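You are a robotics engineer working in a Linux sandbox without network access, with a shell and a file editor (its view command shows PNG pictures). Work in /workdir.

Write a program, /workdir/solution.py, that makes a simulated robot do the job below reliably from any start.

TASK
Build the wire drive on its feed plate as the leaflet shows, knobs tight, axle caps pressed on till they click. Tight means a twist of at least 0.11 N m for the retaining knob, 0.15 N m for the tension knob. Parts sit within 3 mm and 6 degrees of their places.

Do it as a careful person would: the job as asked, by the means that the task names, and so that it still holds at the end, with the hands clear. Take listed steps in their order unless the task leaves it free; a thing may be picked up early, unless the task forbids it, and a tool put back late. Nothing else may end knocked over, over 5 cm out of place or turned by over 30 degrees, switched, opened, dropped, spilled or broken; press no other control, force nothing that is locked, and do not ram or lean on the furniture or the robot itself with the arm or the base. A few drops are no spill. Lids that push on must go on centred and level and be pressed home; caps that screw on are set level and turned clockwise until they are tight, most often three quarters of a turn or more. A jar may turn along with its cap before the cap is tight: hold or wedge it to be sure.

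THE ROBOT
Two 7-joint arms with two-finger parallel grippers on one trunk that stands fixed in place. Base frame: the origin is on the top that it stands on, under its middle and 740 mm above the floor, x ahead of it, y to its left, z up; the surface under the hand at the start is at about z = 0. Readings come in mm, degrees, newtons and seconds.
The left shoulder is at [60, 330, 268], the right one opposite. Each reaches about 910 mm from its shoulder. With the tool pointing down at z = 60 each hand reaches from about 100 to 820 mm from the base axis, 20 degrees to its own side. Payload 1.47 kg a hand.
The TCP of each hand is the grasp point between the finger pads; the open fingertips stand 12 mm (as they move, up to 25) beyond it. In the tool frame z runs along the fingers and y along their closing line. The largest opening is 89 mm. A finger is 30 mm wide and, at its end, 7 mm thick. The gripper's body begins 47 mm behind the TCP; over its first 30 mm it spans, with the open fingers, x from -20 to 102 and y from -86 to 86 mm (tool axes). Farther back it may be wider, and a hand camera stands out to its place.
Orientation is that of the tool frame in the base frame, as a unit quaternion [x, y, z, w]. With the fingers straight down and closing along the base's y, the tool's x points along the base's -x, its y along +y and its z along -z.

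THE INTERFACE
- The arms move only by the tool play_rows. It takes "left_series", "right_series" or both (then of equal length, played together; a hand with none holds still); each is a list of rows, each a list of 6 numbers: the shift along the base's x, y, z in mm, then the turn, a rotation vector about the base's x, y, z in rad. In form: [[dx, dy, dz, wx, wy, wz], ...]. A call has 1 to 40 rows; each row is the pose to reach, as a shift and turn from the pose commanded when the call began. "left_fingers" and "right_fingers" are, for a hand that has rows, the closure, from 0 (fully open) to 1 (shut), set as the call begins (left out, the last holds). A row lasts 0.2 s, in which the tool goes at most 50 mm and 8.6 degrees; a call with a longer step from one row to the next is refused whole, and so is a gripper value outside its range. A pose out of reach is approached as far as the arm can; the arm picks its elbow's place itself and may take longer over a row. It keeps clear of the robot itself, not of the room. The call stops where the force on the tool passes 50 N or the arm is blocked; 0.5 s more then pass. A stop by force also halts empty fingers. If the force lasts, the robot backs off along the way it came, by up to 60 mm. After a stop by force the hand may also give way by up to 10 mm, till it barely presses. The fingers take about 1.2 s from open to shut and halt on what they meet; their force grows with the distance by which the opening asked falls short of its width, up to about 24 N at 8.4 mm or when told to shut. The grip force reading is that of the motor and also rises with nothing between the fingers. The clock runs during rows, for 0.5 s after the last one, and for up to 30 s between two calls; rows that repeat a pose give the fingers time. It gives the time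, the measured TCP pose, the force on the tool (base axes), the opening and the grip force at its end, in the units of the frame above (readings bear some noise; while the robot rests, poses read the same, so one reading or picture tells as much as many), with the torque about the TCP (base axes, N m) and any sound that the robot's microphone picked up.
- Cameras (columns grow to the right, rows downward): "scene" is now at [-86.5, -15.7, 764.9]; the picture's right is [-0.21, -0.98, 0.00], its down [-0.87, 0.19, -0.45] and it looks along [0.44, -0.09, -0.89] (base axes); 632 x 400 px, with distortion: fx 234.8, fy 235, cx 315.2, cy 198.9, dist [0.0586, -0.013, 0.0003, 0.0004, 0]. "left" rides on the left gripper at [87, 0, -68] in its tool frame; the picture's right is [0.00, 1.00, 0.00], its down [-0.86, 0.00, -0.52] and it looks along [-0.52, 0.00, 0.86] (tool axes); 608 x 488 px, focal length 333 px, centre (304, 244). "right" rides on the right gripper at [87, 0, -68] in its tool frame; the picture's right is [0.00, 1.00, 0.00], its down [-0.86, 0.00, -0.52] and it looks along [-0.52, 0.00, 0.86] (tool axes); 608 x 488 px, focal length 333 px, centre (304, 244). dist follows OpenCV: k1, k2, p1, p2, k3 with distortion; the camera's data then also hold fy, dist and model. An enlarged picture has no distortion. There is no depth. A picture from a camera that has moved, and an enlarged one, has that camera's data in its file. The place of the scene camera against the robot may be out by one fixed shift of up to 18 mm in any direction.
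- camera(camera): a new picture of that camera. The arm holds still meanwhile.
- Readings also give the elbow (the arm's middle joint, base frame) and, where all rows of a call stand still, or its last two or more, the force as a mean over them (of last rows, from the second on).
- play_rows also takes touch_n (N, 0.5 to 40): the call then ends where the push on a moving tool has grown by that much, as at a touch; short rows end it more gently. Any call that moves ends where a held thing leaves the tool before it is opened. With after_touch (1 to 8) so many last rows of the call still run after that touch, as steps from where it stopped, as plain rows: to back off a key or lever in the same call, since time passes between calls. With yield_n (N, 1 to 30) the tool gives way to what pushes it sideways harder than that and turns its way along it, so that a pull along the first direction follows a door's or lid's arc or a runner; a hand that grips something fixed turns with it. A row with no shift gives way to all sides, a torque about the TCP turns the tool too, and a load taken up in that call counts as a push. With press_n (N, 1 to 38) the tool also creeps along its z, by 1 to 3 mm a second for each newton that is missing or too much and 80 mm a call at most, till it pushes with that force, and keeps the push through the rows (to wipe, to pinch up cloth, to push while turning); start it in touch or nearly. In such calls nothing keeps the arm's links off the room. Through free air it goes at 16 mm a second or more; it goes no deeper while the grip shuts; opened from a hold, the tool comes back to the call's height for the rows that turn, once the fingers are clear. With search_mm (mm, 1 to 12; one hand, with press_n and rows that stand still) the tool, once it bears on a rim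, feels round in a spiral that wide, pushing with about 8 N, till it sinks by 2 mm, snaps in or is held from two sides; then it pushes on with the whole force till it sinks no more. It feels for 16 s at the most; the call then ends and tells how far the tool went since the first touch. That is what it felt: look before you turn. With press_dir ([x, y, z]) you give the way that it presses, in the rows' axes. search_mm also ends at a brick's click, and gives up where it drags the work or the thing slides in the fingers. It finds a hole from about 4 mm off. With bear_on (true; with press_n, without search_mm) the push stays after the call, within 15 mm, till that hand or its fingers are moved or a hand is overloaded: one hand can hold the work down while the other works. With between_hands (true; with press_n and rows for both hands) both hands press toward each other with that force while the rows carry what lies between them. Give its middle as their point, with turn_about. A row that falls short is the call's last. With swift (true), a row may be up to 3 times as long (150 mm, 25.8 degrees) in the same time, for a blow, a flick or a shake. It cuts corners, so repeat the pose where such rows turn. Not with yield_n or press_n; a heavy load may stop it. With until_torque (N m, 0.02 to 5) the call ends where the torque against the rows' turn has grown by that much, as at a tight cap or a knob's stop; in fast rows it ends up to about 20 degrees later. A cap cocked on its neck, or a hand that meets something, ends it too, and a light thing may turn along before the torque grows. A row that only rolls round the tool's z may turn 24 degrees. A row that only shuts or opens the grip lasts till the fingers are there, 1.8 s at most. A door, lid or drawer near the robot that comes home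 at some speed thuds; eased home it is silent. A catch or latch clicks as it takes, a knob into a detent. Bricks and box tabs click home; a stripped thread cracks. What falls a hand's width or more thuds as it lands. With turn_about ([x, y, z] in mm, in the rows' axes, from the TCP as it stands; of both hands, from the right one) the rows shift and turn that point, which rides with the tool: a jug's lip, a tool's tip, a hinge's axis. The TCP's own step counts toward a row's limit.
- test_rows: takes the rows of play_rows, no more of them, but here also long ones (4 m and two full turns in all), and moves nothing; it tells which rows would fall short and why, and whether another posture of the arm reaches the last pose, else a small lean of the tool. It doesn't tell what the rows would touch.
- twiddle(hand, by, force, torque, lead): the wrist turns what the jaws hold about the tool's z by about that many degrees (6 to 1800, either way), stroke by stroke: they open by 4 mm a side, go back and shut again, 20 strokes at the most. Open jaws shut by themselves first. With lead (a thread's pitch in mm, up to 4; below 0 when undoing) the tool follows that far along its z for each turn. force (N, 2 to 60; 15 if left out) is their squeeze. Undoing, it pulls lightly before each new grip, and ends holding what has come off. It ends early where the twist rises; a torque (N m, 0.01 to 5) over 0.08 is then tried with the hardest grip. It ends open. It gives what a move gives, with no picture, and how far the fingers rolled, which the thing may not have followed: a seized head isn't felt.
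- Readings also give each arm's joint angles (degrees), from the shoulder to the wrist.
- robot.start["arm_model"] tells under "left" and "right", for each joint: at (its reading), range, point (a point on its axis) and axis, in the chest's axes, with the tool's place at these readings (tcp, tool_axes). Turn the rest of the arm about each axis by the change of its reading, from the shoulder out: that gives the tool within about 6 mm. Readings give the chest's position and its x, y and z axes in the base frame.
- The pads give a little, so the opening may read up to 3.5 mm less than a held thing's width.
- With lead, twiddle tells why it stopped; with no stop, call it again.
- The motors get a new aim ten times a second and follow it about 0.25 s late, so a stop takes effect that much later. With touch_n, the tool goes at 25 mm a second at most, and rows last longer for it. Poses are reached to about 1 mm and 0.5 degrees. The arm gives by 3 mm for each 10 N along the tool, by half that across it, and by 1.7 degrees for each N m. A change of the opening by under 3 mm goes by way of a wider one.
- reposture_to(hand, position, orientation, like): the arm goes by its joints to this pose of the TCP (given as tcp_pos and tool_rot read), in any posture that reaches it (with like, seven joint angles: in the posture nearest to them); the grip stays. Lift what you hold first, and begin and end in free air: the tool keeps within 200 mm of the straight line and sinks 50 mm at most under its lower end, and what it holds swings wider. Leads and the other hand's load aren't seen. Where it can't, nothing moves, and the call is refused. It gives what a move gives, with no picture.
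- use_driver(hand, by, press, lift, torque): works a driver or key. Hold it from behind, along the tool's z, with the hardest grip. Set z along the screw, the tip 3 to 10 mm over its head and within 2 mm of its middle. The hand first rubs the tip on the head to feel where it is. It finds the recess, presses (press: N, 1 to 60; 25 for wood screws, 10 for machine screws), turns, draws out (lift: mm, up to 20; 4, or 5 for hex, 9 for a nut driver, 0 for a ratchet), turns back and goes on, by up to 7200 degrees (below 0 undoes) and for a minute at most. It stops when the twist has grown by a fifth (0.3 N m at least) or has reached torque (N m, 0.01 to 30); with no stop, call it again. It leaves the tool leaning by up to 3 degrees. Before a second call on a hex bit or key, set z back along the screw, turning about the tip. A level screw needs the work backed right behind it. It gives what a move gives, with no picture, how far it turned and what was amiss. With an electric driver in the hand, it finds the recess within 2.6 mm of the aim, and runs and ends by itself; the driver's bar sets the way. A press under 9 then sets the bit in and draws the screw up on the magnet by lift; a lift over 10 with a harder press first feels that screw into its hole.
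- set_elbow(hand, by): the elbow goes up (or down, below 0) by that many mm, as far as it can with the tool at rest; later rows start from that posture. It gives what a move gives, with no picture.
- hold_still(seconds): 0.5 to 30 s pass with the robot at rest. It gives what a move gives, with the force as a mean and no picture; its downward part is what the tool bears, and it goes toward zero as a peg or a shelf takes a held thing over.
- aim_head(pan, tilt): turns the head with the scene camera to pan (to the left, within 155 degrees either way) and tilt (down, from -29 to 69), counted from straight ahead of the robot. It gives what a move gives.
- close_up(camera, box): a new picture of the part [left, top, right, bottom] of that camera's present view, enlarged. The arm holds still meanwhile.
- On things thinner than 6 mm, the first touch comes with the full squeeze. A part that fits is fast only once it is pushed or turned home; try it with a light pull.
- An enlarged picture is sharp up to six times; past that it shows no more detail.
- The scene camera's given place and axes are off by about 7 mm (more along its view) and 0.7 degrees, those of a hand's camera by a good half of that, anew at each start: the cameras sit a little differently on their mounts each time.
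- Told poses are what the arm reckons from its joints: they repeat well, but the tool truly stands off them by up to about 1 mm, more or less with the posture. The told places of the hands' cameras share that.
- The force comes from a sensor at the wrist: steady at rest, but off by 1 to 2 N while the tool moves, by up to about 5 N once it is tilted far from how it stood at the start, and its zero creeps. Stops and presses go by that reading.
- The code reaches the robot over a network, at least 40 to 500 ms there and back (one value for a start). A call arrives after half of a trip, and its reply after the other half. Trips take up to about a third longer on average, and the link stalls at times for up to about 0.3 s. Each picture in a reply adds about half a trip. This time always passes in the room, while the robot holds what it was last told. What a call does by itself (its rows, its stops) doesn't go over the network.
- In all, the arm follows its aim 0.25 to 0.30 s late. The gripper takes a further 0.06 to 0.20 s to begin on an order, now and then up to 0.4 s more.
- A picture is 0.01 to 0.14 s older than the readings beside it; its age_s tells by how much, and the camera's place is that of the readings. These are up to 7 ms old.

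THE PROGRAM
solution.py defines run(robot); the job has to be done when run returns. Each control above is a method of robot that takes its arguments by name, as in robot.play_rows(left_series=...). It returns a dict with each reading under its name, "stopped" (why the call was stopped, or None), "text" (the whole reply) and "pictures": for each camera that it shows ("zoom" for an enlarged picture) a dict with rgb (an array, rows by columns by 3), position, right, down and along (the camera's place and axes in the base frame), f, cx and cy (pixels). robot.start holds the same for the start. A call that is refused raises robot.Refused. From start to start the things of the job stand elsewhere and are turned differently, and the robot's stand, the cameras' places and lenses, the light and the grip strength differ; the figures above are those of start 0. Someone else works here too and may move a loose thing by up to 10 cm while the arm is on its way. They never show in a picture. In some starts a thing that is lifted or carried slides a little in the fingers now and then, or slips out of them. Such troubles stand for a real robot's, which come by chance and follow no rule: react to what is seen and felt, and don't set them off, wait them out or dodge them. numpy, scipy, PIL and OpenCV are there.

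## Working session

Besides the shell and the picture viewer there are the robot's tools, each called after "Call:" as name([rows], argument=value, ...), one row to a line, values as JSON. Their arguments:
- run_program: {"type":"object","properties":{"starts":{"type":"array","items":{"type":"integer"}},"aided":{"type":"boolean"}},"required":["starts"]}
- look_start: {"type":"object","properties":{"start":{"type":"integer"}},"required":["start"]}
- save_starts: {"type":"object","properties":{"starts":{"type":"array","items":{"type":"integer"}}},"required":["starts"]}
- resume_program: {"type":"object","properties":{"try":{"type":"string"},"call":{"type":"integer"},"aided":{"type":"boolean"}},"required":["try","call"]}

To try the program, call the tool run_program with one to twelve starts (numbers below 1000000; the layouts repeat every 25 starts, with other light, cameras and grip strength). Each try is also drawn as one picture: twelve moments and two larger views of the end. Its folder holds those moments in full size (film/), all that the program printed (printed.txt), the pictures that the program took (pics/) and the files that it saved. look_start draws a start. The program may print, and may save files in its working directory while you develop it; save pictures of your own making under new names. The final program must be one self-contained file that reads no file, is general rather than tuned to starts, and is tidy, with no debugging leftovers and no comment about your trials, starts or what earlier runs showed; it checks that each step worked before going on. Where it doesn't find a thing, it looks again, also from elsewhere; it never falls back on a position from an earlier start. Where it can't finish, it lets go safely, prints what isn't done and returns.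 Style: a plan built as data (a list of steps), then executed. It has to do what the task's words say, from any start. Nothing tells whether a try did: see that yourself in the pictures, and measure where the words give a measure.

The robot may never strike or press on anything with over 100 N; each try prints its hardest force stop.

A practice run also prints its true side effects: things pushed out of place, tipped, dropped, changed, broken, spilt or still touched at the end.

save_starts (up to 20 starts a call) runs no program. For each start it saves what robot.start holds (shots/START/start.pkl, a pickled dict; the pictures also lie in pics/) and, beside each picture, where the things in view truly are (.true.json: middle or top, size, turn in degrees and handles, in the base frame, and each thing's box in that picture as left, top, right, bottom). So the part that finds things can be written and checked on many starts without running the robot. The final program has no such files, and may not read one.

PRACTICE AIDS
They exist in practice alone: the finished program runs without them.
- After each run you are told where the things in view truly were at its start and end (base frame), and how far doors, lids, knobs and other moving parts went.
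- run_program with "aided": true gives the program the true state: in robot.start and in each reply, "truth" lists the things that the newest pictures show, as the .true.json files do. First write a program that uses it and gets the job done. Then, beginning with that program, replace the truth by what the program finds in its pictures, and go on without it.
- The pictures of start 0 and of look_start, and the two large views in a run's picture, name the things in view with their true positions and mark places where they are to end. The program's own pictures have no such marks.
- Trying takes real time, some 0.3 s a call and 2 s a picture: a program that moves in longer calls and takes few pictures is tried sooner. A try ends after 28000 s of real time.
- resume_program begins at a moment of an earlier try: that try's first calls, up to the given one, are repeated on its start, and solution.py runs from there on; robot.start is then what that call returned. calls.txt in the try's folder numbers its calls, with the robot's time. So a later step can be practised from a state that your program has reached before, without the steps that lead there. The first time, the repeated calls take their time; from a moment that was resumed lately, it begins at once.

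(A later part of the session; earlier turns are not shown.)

```bash
cd /workdir && cat build.sh && wc -l src/* && cat t_r.py
```

```text
#!/bin/bash
cd /workdir
if [ "$1" = dev ]; then cat src/*.py dev_tail.py ${2:-dev_main.py} > solution.py; else cat src/*.py | grep -v "^ *log(" > solution.py; fi
python3 -m py_compile solution.py && wc -l solution.py
   101 src/00_head.py
   104 src/05_solids.py
   206 src/10_vision.py
   118 src/20_parts.py
   262 src/30_find.py
   193 src/35_fallen.py
   329 src/40_arm.py
   138 src/45_grips.py
    39 src/50_plan.py
   697 src/60_job.py
  2187 total
from t_p import *
# low look of start 21 with the reversed pose, and perched grips of start 34
run='046_start21'; job=job_of(0,d='runs/'+run); p=[p for p in job.parts(LEVER) if p.place[1]>0][0]
for n in (74,76):
    v=V(run,job,n,1,28)
    print(n,[(round(s,2),q[:2,3].round(1),round(yaw_of(q))) for q,s in (measure(v,LEVER.edges,pose,lying_flat(LEVER,2),job.solids(p),8 if n==74 else 3,(-6,-3,0,3,6)) for pose in either_way(LEVER,p.pose))])
run='046_start34'; job=job_of(0,d='runs/'+run); job.loose=[p for p in job.loose if p.kind is not LEVER]
job.upset.add(LEVER); job.done=[PLAN[0]]
v=V(run,job,155,0); n=len(job.loose); job.take_stock([v]); print('stock',n,len(job.loose),[(p.kind.name,p.place) for p in job.loose if np.linalg.norm(p.place[:2]-(390,200))<80])
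print(suspects(v,LEVER,job.solids(),0.0,job.in_region))
vs=[V(run,job,n,0) for n in (157,160,162)]
p=identify(vs,LEVER,np.array([392,208,10]),job.solids(),None,True); job.loose.append(p)
job.loose=[q for q in job.loose if q.kind is not GEAR or q.place[0]<340]; job.take_stock(vs); print([(p.kind.name,p.place) for p in job.loose if np.linalg.norm(p.place[:2]-(390,200))<80])
t=time.time(); G=shifting_grips(p.kind); print(len(G),time.time()-t)
ok=[(g.cost+c,g,tool) for g in sorted(G,key=lambda g:g.cost)[:200] for c,tool in holds(p.kind,p.pose,g,g.opening,job.solids(p),1.5)]; print(len(ok),time.time()-t)
for c,g,tool in sorted(ok,key=lambda o:o[0])[:6]: print(round(c,1),g.width,g.lean,tool[:3,3],round(yaw_of(tool)),apply(np.linalg.inv(whole_pose(p)),apply(tool,(0,0,fingertip(g.width)))))
```

```bash
cd /workdir && cat src/60_job.py
```

```text
# ---------------------------------------------------------------- the job

CARRY_HEIGHT = 118.0       # of the underside of a part in the hand
SURVEYS = ([(bearing, 420, 310, 180, 0, 22) for bearing in (65, 22, -20, -58)],
           [(bearing, 330, 330, 180, 0, 15) for bearing in (40, 0, -40, -65)])
CALIBRATION_STOPS = ((55, 70), (140, -15), (220, 70), (305, -15), (260, 40), (180, 10), (100, 40), (70, 0))
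ATTEMPTS, ATTEMPTS_PER_SURVEY = 14, 4
SLIP_LAG = 200.0           # how far the hand goes on after a part has fallen out of it
TWISTING_HEIGHT = 38.0     # of the fingertips over the plate, where they sweep clear of the guides
THREAD_PITCH = 1.0
SEATING_TOLERANCE = 1.8
CAP_ENGAGED = 4.0          # a cap that is no higher than this over its seat has its axle in it
TORQUE_MARGIN = 1.7
ORDINARY_COST = 3.0        # of a pick and a seating with room to spare
WORST_PICK = 9.0
CARRIED_SLIDES = (0, 2, 4, -2, 6, 8)       # of a part along the fingers, under its weight
PUSHED_SLIDES = (0, -2, 2, -4, 4, -6)      # and as it is pushed home


@dataclass(eq=False)
class Load:
    """A part in a hand."""
    arm: Arm
    part: Part
    grip: Grip
    held: np.ndarray       # its pose in the tool's frame

    @property
    def pose(self):
        return self.arm.pose @ self.held

    @property
    def gripped(self):
        if self.part.kind.perched:
            return self.arm.opening > 5
        return -4.5 < self.arm.opening - self.grip.width < 2.5

    def tool_for(self, pose):
        return pose @ np.linalg.inv(self.held)

    def check(self):
        if not self.gripped:
            raise Setback(f"the {self.part.kind.name} has slipped out")

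    def track(self, view, slides):
        """Finds in the picture which of these slides along the fingers the part has made."""
        kind, fits, in_view = self.part.kind, [], []
        self.check()
        for slide in slides:
            start = view.tool @ frame((0, 0, slide)) @ self.held
            solids = placed(kind.solids, start)
            pose, share = measure(view, kind.edges, start, (0.2, 0.2, 2, 0.7, 0.7, 1 if kind.period else 0), solids)
            in_view.append(view.sees(apply(start, kind.edges[:, 0]), solids).sum())
            fits.append((share * min(1.0, in_view[-1] / max(in_view[0], 1)) - abs(slide) / 100, pose))
            if fits[-1][0] > 0.85:
                break
        share, pose = max(fits, key=lambda fit: fit[0])
        log('   TRACK', kind.name, (np.linalg.inv(view.tool) @ pose - self.held)[:3, 3], round(share, 2))
        if share > 0.5:
            self.held = np.linalg.inv(view.tool) @ pose


class Job:
    def __init__(self, robot):
        readings = dict(robot.start)
        self.robot = robot
        self.arms = [Arm(robot, side, readings) for side in SHOULDERS]
        self.bench = Bench()
        self.plate = self.leaflet = None
        self.loose = []         # the parts on the bench
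        self.done = []          # the steps
        self.upset = set()      # the kinds of which a part may have fallen over
        self.mistake = None     # a fallen part as it was wrongly thought to lie
        self.blanks = []        # places where a close look for a fallen part found none
        self.load = None
        self.active = self.arms[0]

    # -------- what stands where

    def leaflet_solids(self):
        return placed(LEAFLET_SOLIDS, self.leaflet) if self.leaflet is not None else []

    def tall_solids(self, arm):
        return KEEP_OUT + self.leaflet_solids() + [other.shoulder_solid() for other in self.arms if other is not arm]

    def assembly(self):
        """The plate with the parts on it, in its own frame."""
        return PLATE_SOLIDS + [solid for step in self.done for solid in placed(step.kind.solids, step.seat)]

    def fixed_solids(self):
        return ROBOT_SOLIDS + self.leaflet_solids() + placed(self.assembly(), self.plate)

    def solids(self, but=None):
        return self.fixed_solids() + [solid for part in self.loose if part is not but for solid in part.solids]

    def in_region(self, place):
        """Whether a part of the kit could be at this place."""
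        along, across, _ = np.abs(apply(np.linalg.inv(self.plate), place))
        if level_under(place):
            return along < 115 and across < 68
        if self.leaflet is not None:
            aside, behind, _ = apply(np.linalg.inv(self.leaflet), place)
            if abs(aside) < LEAFLET_HALF_WIDTH and behind > 0:
                return False
        return along < 580 and -60 < place[0] < 760

    def take_stock(self, views):
        """Strikes off the loose parts that these views show to be gone, and adds those that were missing."""
        for part in [part for part in self.loose if part.upright]:
            ratings = [rating for view in views if (rating := rate(view, part, self.solids(part), 3.0))]
            if ratings and max(rating.score for rating in ratings) < 0.3:
                self.loose.remove(part)
        for part in find_parts(views, self.fixed_solids(), self.in_region):
            rivals = [other for other in self.loose if overlap(part, other)]
            likelier = all(other.kind is not part.kind and other.score < part.score for other in rivals)
            if likelier and self.missing(part.kind) > 0 and not (rivals and part.kind in self.upset):
                self.loose = [other for other in self.loose if other not in rivals] + [part]
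        for part in self.loose:
            orient(part, views, self.solids(part))

    # -------- getting about

    def make_way(self, arm):
        for other in self.arms:
            if other is not arm and not other.parked:
                self.swing(other, other.unpolar(PARK))
                if other.twisted:
                    other.relax()

    def travel(self, arm, goal, opening=None):
        """Takes the hand to a pose in the air above the work, with the other hand out of its way."""
        self.make_way(arm)
        self.active = arm
        self.swing(arm, goal, opening)

    def swing(self, arm, goal, opening=None):
        if arm.pose[2, 3] < TRAVEL_HEIGHT - 5 or arm.flipped:
            arm.rise(hovering(arm.pose))
        for path, gap in arm.routes(arm.pose, goal, self.tall_solids(arm), max(arm.opening, opening or 0)):
            if gap > 45 or arm.reaches(path):
                return arm.follow(path, opening)
        raise OutOfReach(f"the {arm.side} hand has no clear way")

    def can_visit(self, arm, pose, above):
        """Whether the hand, as wide as it is now, can get to `above` and go down from there to this pose."""
        descent = straight(above, raised(pose, -2), 13)
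        for path, _ in arm.routes(hovering(arm.pose), above, self.tall_solids(arm), arm.opening):
            return arm.reaches(thinned(path, MAX_ROWS - len(descent)) + descent)
        return False

    # -------- looking round

    def views_from(self, arm, poses, detail=None):
        """A picture from each of the poses that the arm gets to, enlarged round the points of a detail."""
        for pose in poses:
            try:
                self.travel(arm, pose, FULL_OPENING)
            except OutOfReach:
                continue
            yield arm.look() if detail is None else arm.look_at(detail, 0)

    def survey(self):
        views = []
        for arm in self.arms:
            self.swing(arm, arm.unpolar(PARK), FULL_OPENING)
        for stops in SURVEYS:
            for arm in self.arms:
                views += self.views_from(arm, [arm.unpolar(stop) for stop in stops])
            self.plate = find_plate(views)
            if self.plate is not None:
                break
        else:
            raise Impasse("the feed plate was not found")
        for view in views:
            self.bench.add(view)
        self.leaflet = self.bench.find_leaflet(self.plate)
        for arm in sorted(self.arms, key=lambda arm: -np.linalg.norm(arm.shoulder - self.plate[:2, 3])):
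            views += self.calibrate(arm)
        if not self.working_arms():
            raise Impasse("no camera could be set on the plate")
        self.take_stock([view for view in views if any(view.camera is arm.camera for arm in self.working_arms())])
        for kind in KINDS:
            self.search(kind, kind.count, (1,))

    def survey_again(self, kind):
        """Forgets the loose parts of this kind, and looks over the whole bench."""
        self.loose = [part for part in self.loose if part not in self.parts(kind)]
        self.take_stock([view for arm in self.working_arms()
                         for view in self.views_from(arm, map(arm.unpolar, SURVEYS[0]))])
        for part in self.parts(kind):
            self.examine(kind, part.middle, part)

    def calibrate(self, arm):
        """Learns the camera's mount and the plate's place from views all round the plate, and gives these views."""
        views = []
        for view in self.views_from(arm, [arm.over(self.plate[:3, 3], 115, *stop) for stop in CALIBRATION_STOPS]):
            views.append(view)
            if len(views) >= 4 and (result := calibrate(views, self.plate)):
                arm.camera.mount, arm.plate = result
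                self.plate = arm.plate
                break
        return views

    def working_arms(self):
        return [arm for arm in self.arms if arm.plate is not None]

    def lookouts(self, arm, place):
        """Poses from which this arm's camera sees the bench round this place."""
        bearing, radius = arm.polar(frame(place) @ DOWN)[:2]
        for roll in sorted((60, 180, 300), key=lambda roll: abs(roll - arm.polar(arm.pose)[3])):
            pose = arm.within_reach(arm.unpolar((bearing, radius, 230, roll, 0, 15)))
            for length in (0, 70, 140):
                if arm.gap([arm.backed(pose, length)], self.tall_solids(arm), FULL_OPENING) > 15:
                    if np.linalg.norm(arm.backed(pose, length)[:2, 3] - place[:2]) < 170:
                        yield arm.backed(pose, length)
                    break

    def handiest_arms(self, place):
        return sorted(self.working_arms(), key=lambda arm: arm.parked * 200 + np.linalg.norm(arm.shoulder - place[:2]))

    def parts(self, kind):
        return [part for part in self.loose if part.kind.whole is kind]

    def missing(self, kind):
        return kind.count - len(self.parts(kind)) - sum(step.kind is kind for step in self.done)

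    def close_views(self, place):
        """Enlarged views of this place from different sides."""
        for rolls, arm in itertools.product(((60, 180, 300), (240, 120)), self.handiest_arms(place)):
            poses = [pose for pose in (arm.over(place, 150, roll, 60) for roll in rolls)
                     if arm.gap([pose], self.tall_solids(arm), FULL_OPENING) > 10
                     and np.linalg.norm(pose[:2, 3] - 60 * pose[:2, 0] - place[:2]) < 50]
            views = self.views_from(arm, poses, place + ring(60, 10))
            yield from (view for view in views if view.sees(place + ring(15, 10), self.fixed_solids()).mean() > 0.5)

    def examine(self, kind, place, guess=None, may_perch=True):
        """Finds out how the part near this place lies. A guess that it is upright stands unless it is disproved."""
        self.loose = [part for part in self.loose if part is not guess]
        views = list(itertools.islice(self.close_views(np.array([*place[:2], level_under(place)])), 3))
        part = identify(views, kind, place, self.solids(), self.mistake, may_perch) if views else None
        if guess and guess.upright and guess.score and (not part or part.upright):
            part = guess
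        if part:
            orient(part, views, self.solids())
            self.loose.append(part)
        if part and part.kind.perched:
            self.take_stock(views)
        return part

    def follow_up(self, view, kind, level):
        """Takes a close look at whatever on this level might be a missing part of this kind."""
        for spot in suspects(view, kind, self.solids(), level, self.in_region) if self.missing(kind) > 0 else ():
            if self.missing(kind) > 0 and all(np.linalg.norm(spot - blank) > 12 for blank in self.blanks):
                if not self.examine(kind, spot):
                    self.blanks.append(spot)

    def look_round(self, kind, place, tries):
        """Looks round this place from several sides, until the parts of this kind are accounted for."""
        levels = sorted({0.0, level_under(place)}) if tries > 1 or kind in self.upset else []
        for arm in self.handiest_arms(place):
            for view in self.views_from(arm, self.lookouts(arm, place)):
                known = list(self.loose)
                self.bench.add(view)
                self.take_stock([view])
                for part in [part for part in self.loose if part not in known and part.kind in self.upset]:
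                    self.examine(part.kind, part.middle, part)
                for level in levels:
                    self.follow_up(view, kind, level)
                tries -= 1
                if not tries or (self.missing(kind) <= 0 and all(part.oriented for part in self.parts(kind))):
                    return

    def search(self, kind, count, rounds):
        """Searches the bench until so many loose parts of this kind are known; each round takes its number of looks."""
        places = apply(self.plate, [(x, 0, -PLATE_HEIGHT) for x in (0, 220, -220, 440, -440)])
        for tries, place, x in itertools.product(rounds, places, (170, 470)):
            if len(self.parts(kind)) < count:
                self.look_round(kind, np.array([x, place[1], 0]), tries)

    def stock(self, kind):
        """The loose parts of this kind, with a new look where there is none or it is unclear how one points."""
        for part in self.parts(kind):
            if not part.oriented:
                self.look_round(kind, part.place, 5)
        self.search(kind, 1, (1, 3))
        if not self.parts(kind):
            self.look_round(kind, self.plate[:3, 3], 5)
        if not self.parts(kind):
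            raise Impasse(f"no {kind.name} was found")
        return self.parts(kind)

    # -------- choosing a hold

    def choose(self, parts, grips, seat_options=None):
        """The arm, part, grip and the tool's poses at the bench and at the seat that leave the most room. Or None."""
        worst = WORST_PICK if seat_options else np.inf
        seat_options = functools.cache(seat_options or (lambda grip: None))
        pick_options = functools.cache(
            lambda part, grip: holds(part.kind, part.pose, grip, grip.opening, self.solids(part) + KEEP_OUT, 1.5))
        for _ in range(15):
            least, best = np.inf, None
            for grip in sorted(grips, key=lambda grip: grip.cost):
                if grip.cost + ORDINARY_COST > least:
                    break
                for part, arm in itertools.product(parts if seat_options(grip) != [] else [], self.working_arms()):
                    options = [arm.easiest(poses) for poses in (pick_options(part, grip), seat_options(grip))
< truncated lines 309-390 >
...ise(drawn_back(arm.pose, CARRY_HEIGHT))

    def free_places(self):
        """Places on the bare bench, each with a cost for being near other things."""
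        places = np.array([(x, y, 0.0) for x in range(200, 500, 20) for y in range(-500, 501, 20)])
        around = places[:, None] + ring(45, 0)
        room = distance(self.solids() + KEEP_OUT + [UNDER_PLATE.at(self.plate)], places + (0, 0, 5), 150.0)
        usable = (self.bench.bare(around).mean(1) > 0.7) & (room > 55)
        far = np.linalg.norm(places - self.plate[:3, 3], axis=1)
        return sorted(zip((150 / room + far / 300)[usable], places[usable]), key=lambda pair: pair[0])

    def resting_poses(self, load):
        """Tool poses, with their costs, that set the held part on a free place where a fallen one can be turned."""
        kind, solids = load.part.kind, self.solids()
        bulky = self.leaflet_solids() + placed(self.assembly(), self.plate)
        next_grips = [] if load.part.upright else turning_grips(kind)[:1]
        for cost, place in self.free_places()[:60]:
            rests = [flat(*place, yaw) for yaw in range(0, 360, 30)]
            tools = [load.tool_for(rest) for rest in rests]
            costs = cost + crowding(tools, load.grip.width + 2 * WIDE_GAP, solids, 4.0)
            costs += [sum(load.arm.strain(rest @ grip.tool) for grip in next_grips) for rest in rests]
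            wrists = spread_over(tools, np.array([[0, 0, -WRIST_LENGTH]]))[:, 0]
            yield from itertools.compress(zip(costs, tools), distance(bulky, wrists, 2 * WRIST_ROOM) > WRIST_ROOM)

    def put_down(self):
        """Sets the held part on a free place on the bench."""
        load, arm, part = self.load, self.load.arm, self.load.part
        options = list(self.resting_poses(load))
        for _ in range(12):
            cost, tool = arm.easiest(options)
            if not np.isfinite(cost):
                break
            if self.can_visit(arm, tool, raised(tool, CARRY_HEIGHT)):
                with arm.bound_for(tool):
                    self.travel(arm, raised(tool, CARRY_HEIGHT))
                    arm.move(raised(tool, 50), step=25)
                load.check()
                self.set_down()
                kind = part.kind.whole
                if kind in self.upset and not self.examine(kind, part.middle, part, may_perch=False):
                    raise Setback(f"the {part.kind.name} is not seen where it was put down")
                return
            arm.refused.append(tool)
        arm.refused.clear()
        raise Setback(f"there is no place to put the {part.kind.name} down")

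    def set_down(self):
        """Lowers the held part until it stands, and leaves it there."""
        load, arm = self.load, self.load.arm
        arm.feel(raised(arm.pose, -load.pose[2, 3] - 8), 4)
        load.part.pose = flat(*load.pose[:2, 3], 0, yaw_of(load.pose))
        self.loose.append(load.part)
        self.let_go(WIDE_GAP)
        self.withdraw(arm)

    def let_go(self, gap):
        self.load.arm.set_fingers(self.load.grip.width + 2 * gap)
        self.load = None

    @staticmethod
    def withdraw(arm):
        arm.rise(hovering(arm.pose, TRAVEL_HEIGHT + 10))

    def make_room(self, parts):
        """Shifts one of these parts to a free place, or else a neighbour that is in the fingers' way."""
        def apart(other):
            return distance([solid for part in parts for solid in part.solids], other.place[None], 100.0)[0]

        neighbours = sorted((other for other in self.loose if other not in parts and apart(other) < 70), key=apart)
        for group in [parts] + [[other] for other in neighbours]:
            if choice := self.choose(group, shifting_grips(group[0].kind)):
                self.pick(*choice)
                return self.put_down()
        for arm in self.arms:
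            arm.refused.clear()
        raise Setback(f"there is no way to hold the {parts[0].kind.name}")

    def stand_up(self, part):
        """Turns a fallen part into its next lie, or first shifts it to where that can be done."""
        self.upset.add(part.kind.whole)
        if not (choice := self.choose([part], turning_grips(part.kind))):
            return self.make_room([part])
        self.pick(*choice)
        part.kind, part.score = part.kind.next, 0.0
        self.load.held = np.linalg.inv(self.load.grip.turned)
        self.put_down()

    def fetch(self, step):
        """Picks up a part in a hold that suits its seat, first righting or shifting it if need be. Gives that seat."""
        kind, solids = step.kind, self.fixed_solids()

        def seat_options(grip):
            return holds(kind, self.plate @ step.seat, grip, grip.width + 2 * RELEASE_GAP, solids, 0.6)

        firm = [grip for grip in GRIPS[kind] if grip.firm]
        for _ in range(8):
            parts = self.stock(kind)
            standing, perched = [part for part in parts if part.upright], [part for part in parts if part.kind.perched]
            if perched or not standing:
                self.stand_up((perched or parts)[0])
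            elif choice := self.choose([part for part in standing if part.oriented], firm, seat_options):
                arm, part, grip, at_bench, at_seat = choice
                self.pick(arm, part, grip, at_bench)
                return np.linalg.inv(self.plate) @ at_seat @ np.linalg.inv(grip.tool)
            else:
                self.make_room(standing)
        raise Setback(f"there is no good hold on the {kind.name}")

    # -------- fitting

    def sight(self, step, seat):
        """From one picture above the seat: where the seat is, and how the part lies in the hand."""
        load, arm, kind = self.load, self.load.arm, step.kind
        plate, part = arm.plate, load.pose
        mouth = apply(plate @ step.seat, circle(30, step.entry - step.seat[2, 3])[:, 0])
        view = arm.look_at(np.vstack([apply(part, kind.edges[:, 0]), mouth]), 5)
        solids = placed(self.assembly(), plate) + placed(kind.solids, part)
        plate, _ = measure(view, PLATE_EDGES, plate, (0.8, 0.8, 0.3, 0, 0, 0.1), solids, 2)
        nominal = seen = plate @ seat
        if step.on_axle:
            axle = at_height(seen, plate[2, 3] + step.entry)
            axle, share = measure(view, circle(3.7, 0), axle, (1, 1, 0, 0, 0, 0), solids, 3)
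            seen = at_height(axle, seen[2, 3]) if share > 0.5 else seen
        load.track(view, CARRIED_SLIDES)
        return nominal, seen

    def push(self, step, rest):
        """Pushes the held part down lightly, and tells whether it has come to rest at this height."""
        load, arm = self.load, self.load.arm
        arm.feel(raised(arm.pose, rest - load.pose[2, 3] - 2), 8, step=3)
        load.track(arm.look_at(apply(load.pose, step.kind.edges[:, 0]), 8), PUSHED_SLIDES)
        short = load.pose[2, 3] - rest
        log('   SHORT', step.name, round(short, 1), arm.sounds)
        return (arm.clicked or short < CAP_ENGAGED) if step.click else short < SEATING_TOLERANCE

    def lower(self, step, seen, search):
        """Brings the held part down on its pin or into its socket, and tells whether it went there."""
        arm, lead = self.load.arm, step.entry - step.seat[2, 3] - step.thread
        goal = raised(self.load.tool_for(seen), step.thread)
        arm.move(raised(goal, lead + 12), step=12)
        for height in (4.5, 3.5, 2.5):
            arm.move(raised(goal, lead + height), step=3)
            if np.linalg.norm((arm.pose - goal)[:2, 3]) < 0.5:
                break
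        arm.sounds = []
        if self.push(step, seen[2, 3] + step.thread):
            return True
        if search:
            arm.search()
        return search and self.push(step, seen[2, 3] + step.thread)

    def insert(self, step, seat):
        """Seats the held part, and gives the seat as it was seen. A cap may still want a press."""
        load, arm = self.load, self.load.arm
        for attempt in range(3):
            self.travel(arm, load.tool_for(at_height(arm.plate @ seat, CARRY_HEIGHT)))
            nominal, seen = self.sight(step, seat)
            if self.lower(step, seen, search=attempt > 0):
                if step.on_axle:
                    arm.settle(frame((nominal - seen)[:3, 3] * (1, 1, 0)) @ arm.pose)
                return nominal
            arm.move(raised(arm.pose, CARRY_HEIGHT - load.pose[2, 3]), step=12)
        arm.misses += 1
        raise Setback(f"the {step.kind.name} does not go home")

    @staticmethod
    def press_home(step, seat, arm):
        """Presses on a cap with the shut fingers, harder each time, until it clicks or proves to be down."""
        top = flat(*seat[:2, 3], seat[2, 3] + step.kind.height + fingertip(0), yaw_of(arm.pose)) @ DOWN
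        arm.move(at_height(arm.pose, top[2, 3] + 12), step=20)
        arm.move(raised(top, 12), 0)
        arm.set_fingers(0)
        for force in (12, 24):
            arm.feel(raised(arm.pose, -24), force, step=2)
            height = arm.pose[2, 3] - top[2, 3]
            log('   PRESSED', round(height, 1), arm.sounds)
            arm.move(at_height(arm.pose, top[2, 3] + 12))
            if arm.clicked:
                return
        if height > 1:
            raise Impasse(f"the {step.kind.name} does not click")

    def tighten(self, step, seat, arm, width, turns):
        """Runs the knob down by so many turns in a light grip, then twists it until it is tight."""
        place = (*seat[:2, 3], PLATE_HEIGHT + TWISTING_HEIGHT + fingertip(width))
        arm.move(flat(*place, yaw_of(arm.pose)) @ DOWN)
        left = 360.0 * turns
        for _ in range(12):
            if left > 20:
                arm.stroke(place, -1, width + 6)
                left -= arm.stroke(place, 1, width - 3, left)
        for _ in range(5):
            arm.move(flat(*place, yaw_of(arm.pose)) @ DOWN, width + 6)
            reply = arm.call("twiddle", hand=arm.side, by=720, torque=TORQUE_MARGIN * step.torque, lead=THREAD_PITCH)
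            if "rose to the torque" in (reply["stopped"] or "") and self.is_seated(step, seat, arm):
                return
        raise Setback(f"the {step.kind.name} does not get tight")

    def is_seated(self, step, seat, arm):
        """Whether the camera, from where it is, shows the part on its seat."""
        kind = step.kind
        view = arm.look_at(apply(seat, kind.edges[:, 0]), 8)
        pose, share = measure(view, kind.edges, seat, lying_flat(kind, 1), placed(self.assembly(), arm.plate)
                              + placed(kind.solids, seat), 3, (-3, 0, 3) if kind.period else (0,))
        log('   SEATED', step.name, (pose - seat)[:2, 3], round(wrap(yaw_of(pose) - yaw_of(seat)), 1), round(share, 2))
        return (share > 0.55 and np.linalg.norm((pose - seat)[:2, 3]) < (3.2 if step.on_axle else 2.2)
                and abs(wrap(yaw_of(pose) - yaw_of(seat))) < 5)

    def confirm(self, step, seat, arm):
        for angle in (0, 60, 120):
            roll = arm.polar(arm.pose)[3]
            if angle:
                self.swing(arm, arm.pose @ turn("z", angle * arm.sign * np.sign(roll - 180)))
            if self.is_seated(step, seat, arm):
                return
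        raise Setback(f"the {step.kind.name} is not seen on its seat")

    def fit(self, step):
        seat = self.fetch(step)
        arm, width = self.load.arm, self.load.grip.width
        with arm.bound_for(self.load.tool_for(self.plate @ seat)):
            seat = self.insert(step, seat)
        self.let_go(RELEASE_GAP)
        if step.torque:
            self.tighten(step, seat, arm, width, step.thread / THREAD_PITCH - 0.8)
        if step.click and not arm.clicked:
            self.press_home(step, seat, arm)
            arm.set_fingers(width + 2 * WIDE_GAP)
        self.withdraw(arm)
        if not step.torque:
            self.confirm(step, seat, arm)
        self.done.append(step)
        if arm.twisted:
            arm.relax()

    # -------- setbacks

    def empty_hand(self):
        """Leaves the working hand empty and in the air."""
        arm = self.active
        if self.load and self.load.gripped:
            arm.rise(raised(arm.pose, max(0.0, CARRY_HEIGHT - self.load.pose[2, 3])))
            return self.put_down()
        self.load = None
        arm.set_fingers(min(arm.opening + 2 * RELEASE_GAP, FULL_OPENING))
        self.withdraw(arm)

    def recover(self, step, setback):
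        """Empties the hand, and looks for the part that was being handled wherever it may have got to."""
        hand = self.active.pose[:3, 3] * (1, 1, 0)
        kind, places = step.kind, [hand]
        if isinstance(setback, Missing):
            self.loose.remove(setback.part)
            self.mistake = None if setback.part.upright else setback.part
            kind, places = setback.part.kind.whole, [setback.part.place]
        elif self.load:
            kind, back = self.load.part.kind.whole, self.load.part.place - hand
            length = np.linalg.norm(back) + 1e-9
            places = [hand + back * min(1.0, SLIP_LAG / length)] + [hand + back] * bool(length > 1.5 * SLIP_LAG)
        if np.linalg.norm(hand - self.plate[:3, 3]) < 1.5 * SLIP_LAG:
            places.append(self.plate[:3, 3])
        self.upset.add(kind)
        self.blanks = []
        self.empty_hand()
        met_something = isinstance(setback, Obstructed) and not isinstance(setback, OutOfReach)
        for index, place in enumerate(places):
            if self.missing(kind) > 0 or met_something and not index:
                self.look_round(kind, place, 4)

    def carry_out(self, step):
        setback = None
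        for arm in self.arms:
            arm.refused, arm.misses = [], 0
        for attempt in range(ATTEMPTS):
            try:
                if setback:
                    self.recover(step, setback)
                if setback and attempt % ATTEMPTS_PER_SURVEY == 0:
                    self.survey_again(step.kind)
                self.fit(step)
            except Setback as error:
                setback = error
                print(f"{step.name}: {setback}")
            if step in self.done:
                return
        raise Impasse(f"{step.name} failed {ATTEMPTS} times")

    def stand_clear(self):
        for release in (self.empty_hand, self.set_down):
            if self.load:
                with contextlib.suppress(Setback):
                    release()
        for arm in self.arms:
            with contextlib.suppress(Setback):
                arm.move(at_height(arm.pose, max(arm.pose[2, 3], RELAXING_HEIGHT)))


def run(robot):
    job = Job(robot)
    try:
        job.survey()
        for step in PLAN:
            job.carry_out(step)
    except (Setback, Impasse, robot.Refused) as error:
        print(f"Stopping: {error}")
    job.stand_clear()
    undone = [step.name for step in PLAN if step not in job.done]
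    print("Not done: " + "; ".join(undone) if undone else "The wire drive is built.")
```

```bash
cd /workdir && sed -n 305,395p src/60_job.py
```

```text
                if grip.cost + ORDINARY_COST > least:
                    break
                for part, arm in itertools.product(parts if seat_options(grip) != [] else [], self.working_arms()):
                    options = [arm.easiest(poses) for poses in (pick_options(part, grip), seat_options(grip))
                               if poses is not None]
                    cost = grip.cost + sum(cost for cost, _ in options) + 1.2 * arm.parked + 4 * arm.misses
                    if cost < least and options[0][0] < worst:
                        least, best = cost, (arm, part, grip, *(pose for _, pose in options))
            if best is None:
                return None
            arm, part, grip, *poses = best
            self.make_way(arm)
            if arm.twisted:
                arm.relax()
            arm.set_fingers(grip.opening)
            log('   choice', arm.side, 'cost %.1f grip %.1f' % (least, grip.cost), *map(pose_text, poses))
            refused = next((pose for pose in poses if not self.can_visit(arm, pose, hovering(pose))), None)
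            if refused is None:
                return best
            arm.refused.append(refused)
        return None

    # -------- picking up and putting down

    def locate(self, view, part, doubt, radius, least):
        """Brings the pose of a loose part up to date; that of a fallen one is only checked."""
        kind, solids = part.kind, self.solids(part)
        if not part.upright:
            outline = Outline(view, kind.whole, solids, level_under(part.place))
            fit, share = fit_outline([outline], kind, part.pose, 2, 0.5)
            log('   CHECK', (fit.middle - part.middle)[:2], round(wrap(yaw_of(fit.pose) - yaw_of(part.pose)), 1), round(share, 2))
            if share < least - 0.1 or np.linalg.norm(fit.middle - part.middle) > radius + 1:
                raise Missing(part)
            return
        turns = (-6, -3, 0, 3, 6) if kind.period and doubt > 1 else (0,)
        fits = [measure(view, kind.edges, pose, lying_flat(kind, doubt), solids, radius, turns)
                for pose in either_way(kind, part.pose)]
        reversed_ = doubt == 1 and fits[-1][1] > fits[0][1] + 0.1
        pose, share = fits[-1 if reversed_ else 0]
        if share < least or colour_share(view, kind, pose, solids) < 0.3:
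            raise Missing(part)
        part.pose = pose
        if reversed_:
            raise Setback(f"the {kind.name} lies the other way round")

    def pick(self, arm, part, grip, tool):
        kind, hold = part.kind, grip.tool
        part.pose = tool @ np.linalg.inv(hold)
        clear = kind.height - apply(hold, (0, 0, fingertip(grip.width)))[2] + 16 * np.sin(np.radians(abs(grip.lean)))
        with arm.bound_for(tool):
            self.travel(arm, hovering(tool), grip.opening)
            self.locate(arm.look(), part, 2, 8, 0.35)
            arm.move(drawn_back(part.pose @ hold, clear + 28), step=20)
            self.locate(arm.look_at(part.marks, 6), part, 1, 3, 0.5)
            if not np.isfinite(crowding([part.pose @ hold], grip.opening, self.solids(part), 0.5)[0]):
                raise Setback(f"the {kind.name} has less room round it than it seemed")
            arm.move(drawn_back(part.pose @ hold, clear + 4), step=10)
            if grip.gap < WIDE_GAP:
                arm.move(drawn_back(part.pose @ hold, clear + 2))
            if arm.feel(part.pose @ hold, 5):
                raise Obstructed(f"the fingers met something beside the {kind.name}")
        arm.set_fingers(0)
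        load = Load(arm, part, grip, np.linalg.inv(arm.pose) @ part.pose)
        if not load.gripped:
            raise Missing(part)
        self.loose.remove(part)
        self.load = load
        load.held[1, 3] = np.linalg.inv(hold)[1, 3]
        if part.upright:
            pose, _ = measure(arm.look_at(part.marks, 4), kind.edges, load.pose, lying_flat(kind, 1),
                              placed(kind.solids, load.pose))
            load.held = np.linalg.inv(arm.pose) @ pose
        self.lift(load)

    def lift(self, load):
        """Lifts a part off the bench; one that stands under the plate's rim is drawn out first."""
        arm, around = load.arm, self.solids() + [UNDER_PLATE.at(self.plate)]
        skin = np.vstack([solid.skin(4.0) for solid in placed(load.part.kind.solids, load.pose)])
        if not level_under(load.part.place) and distance(around[-1:], skin).min() < 3:
            shifts = [flat(0, 0, 1.5, angle) @ (length, 0, 0, 1)
                      for length in (5, 9, 14, 20) for angle in range(0, 360, 20)]
            poses = [frame(shift[:3]) @ arm.pose for shift in shifts]
            gaps = np.array([min(distance(around, skin + shift[:3]).min(), 5) for shift in shifts])
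            costs = np.minimum(crowding(poses, arm.opening, self.solids() + KEEP_OUT, 0.5), 20) - 4 * gaps
            arm.move(poses[np.argmin(costs + np.linalg.norm(shifts, axis=1) / 10)], step=5)
        arm.rise(drawn_back(arm.pose, CARRY_HEIGHT))

    def free_places(self):
        """Places on the bare bench, each with a cost for being near other things."""
        places = np.array([(x, y, 0.0) for x in range(200, 500, 20) for y in range(-500, 501, 20)])
        around = places[:, None] + ring(45, 0)
```

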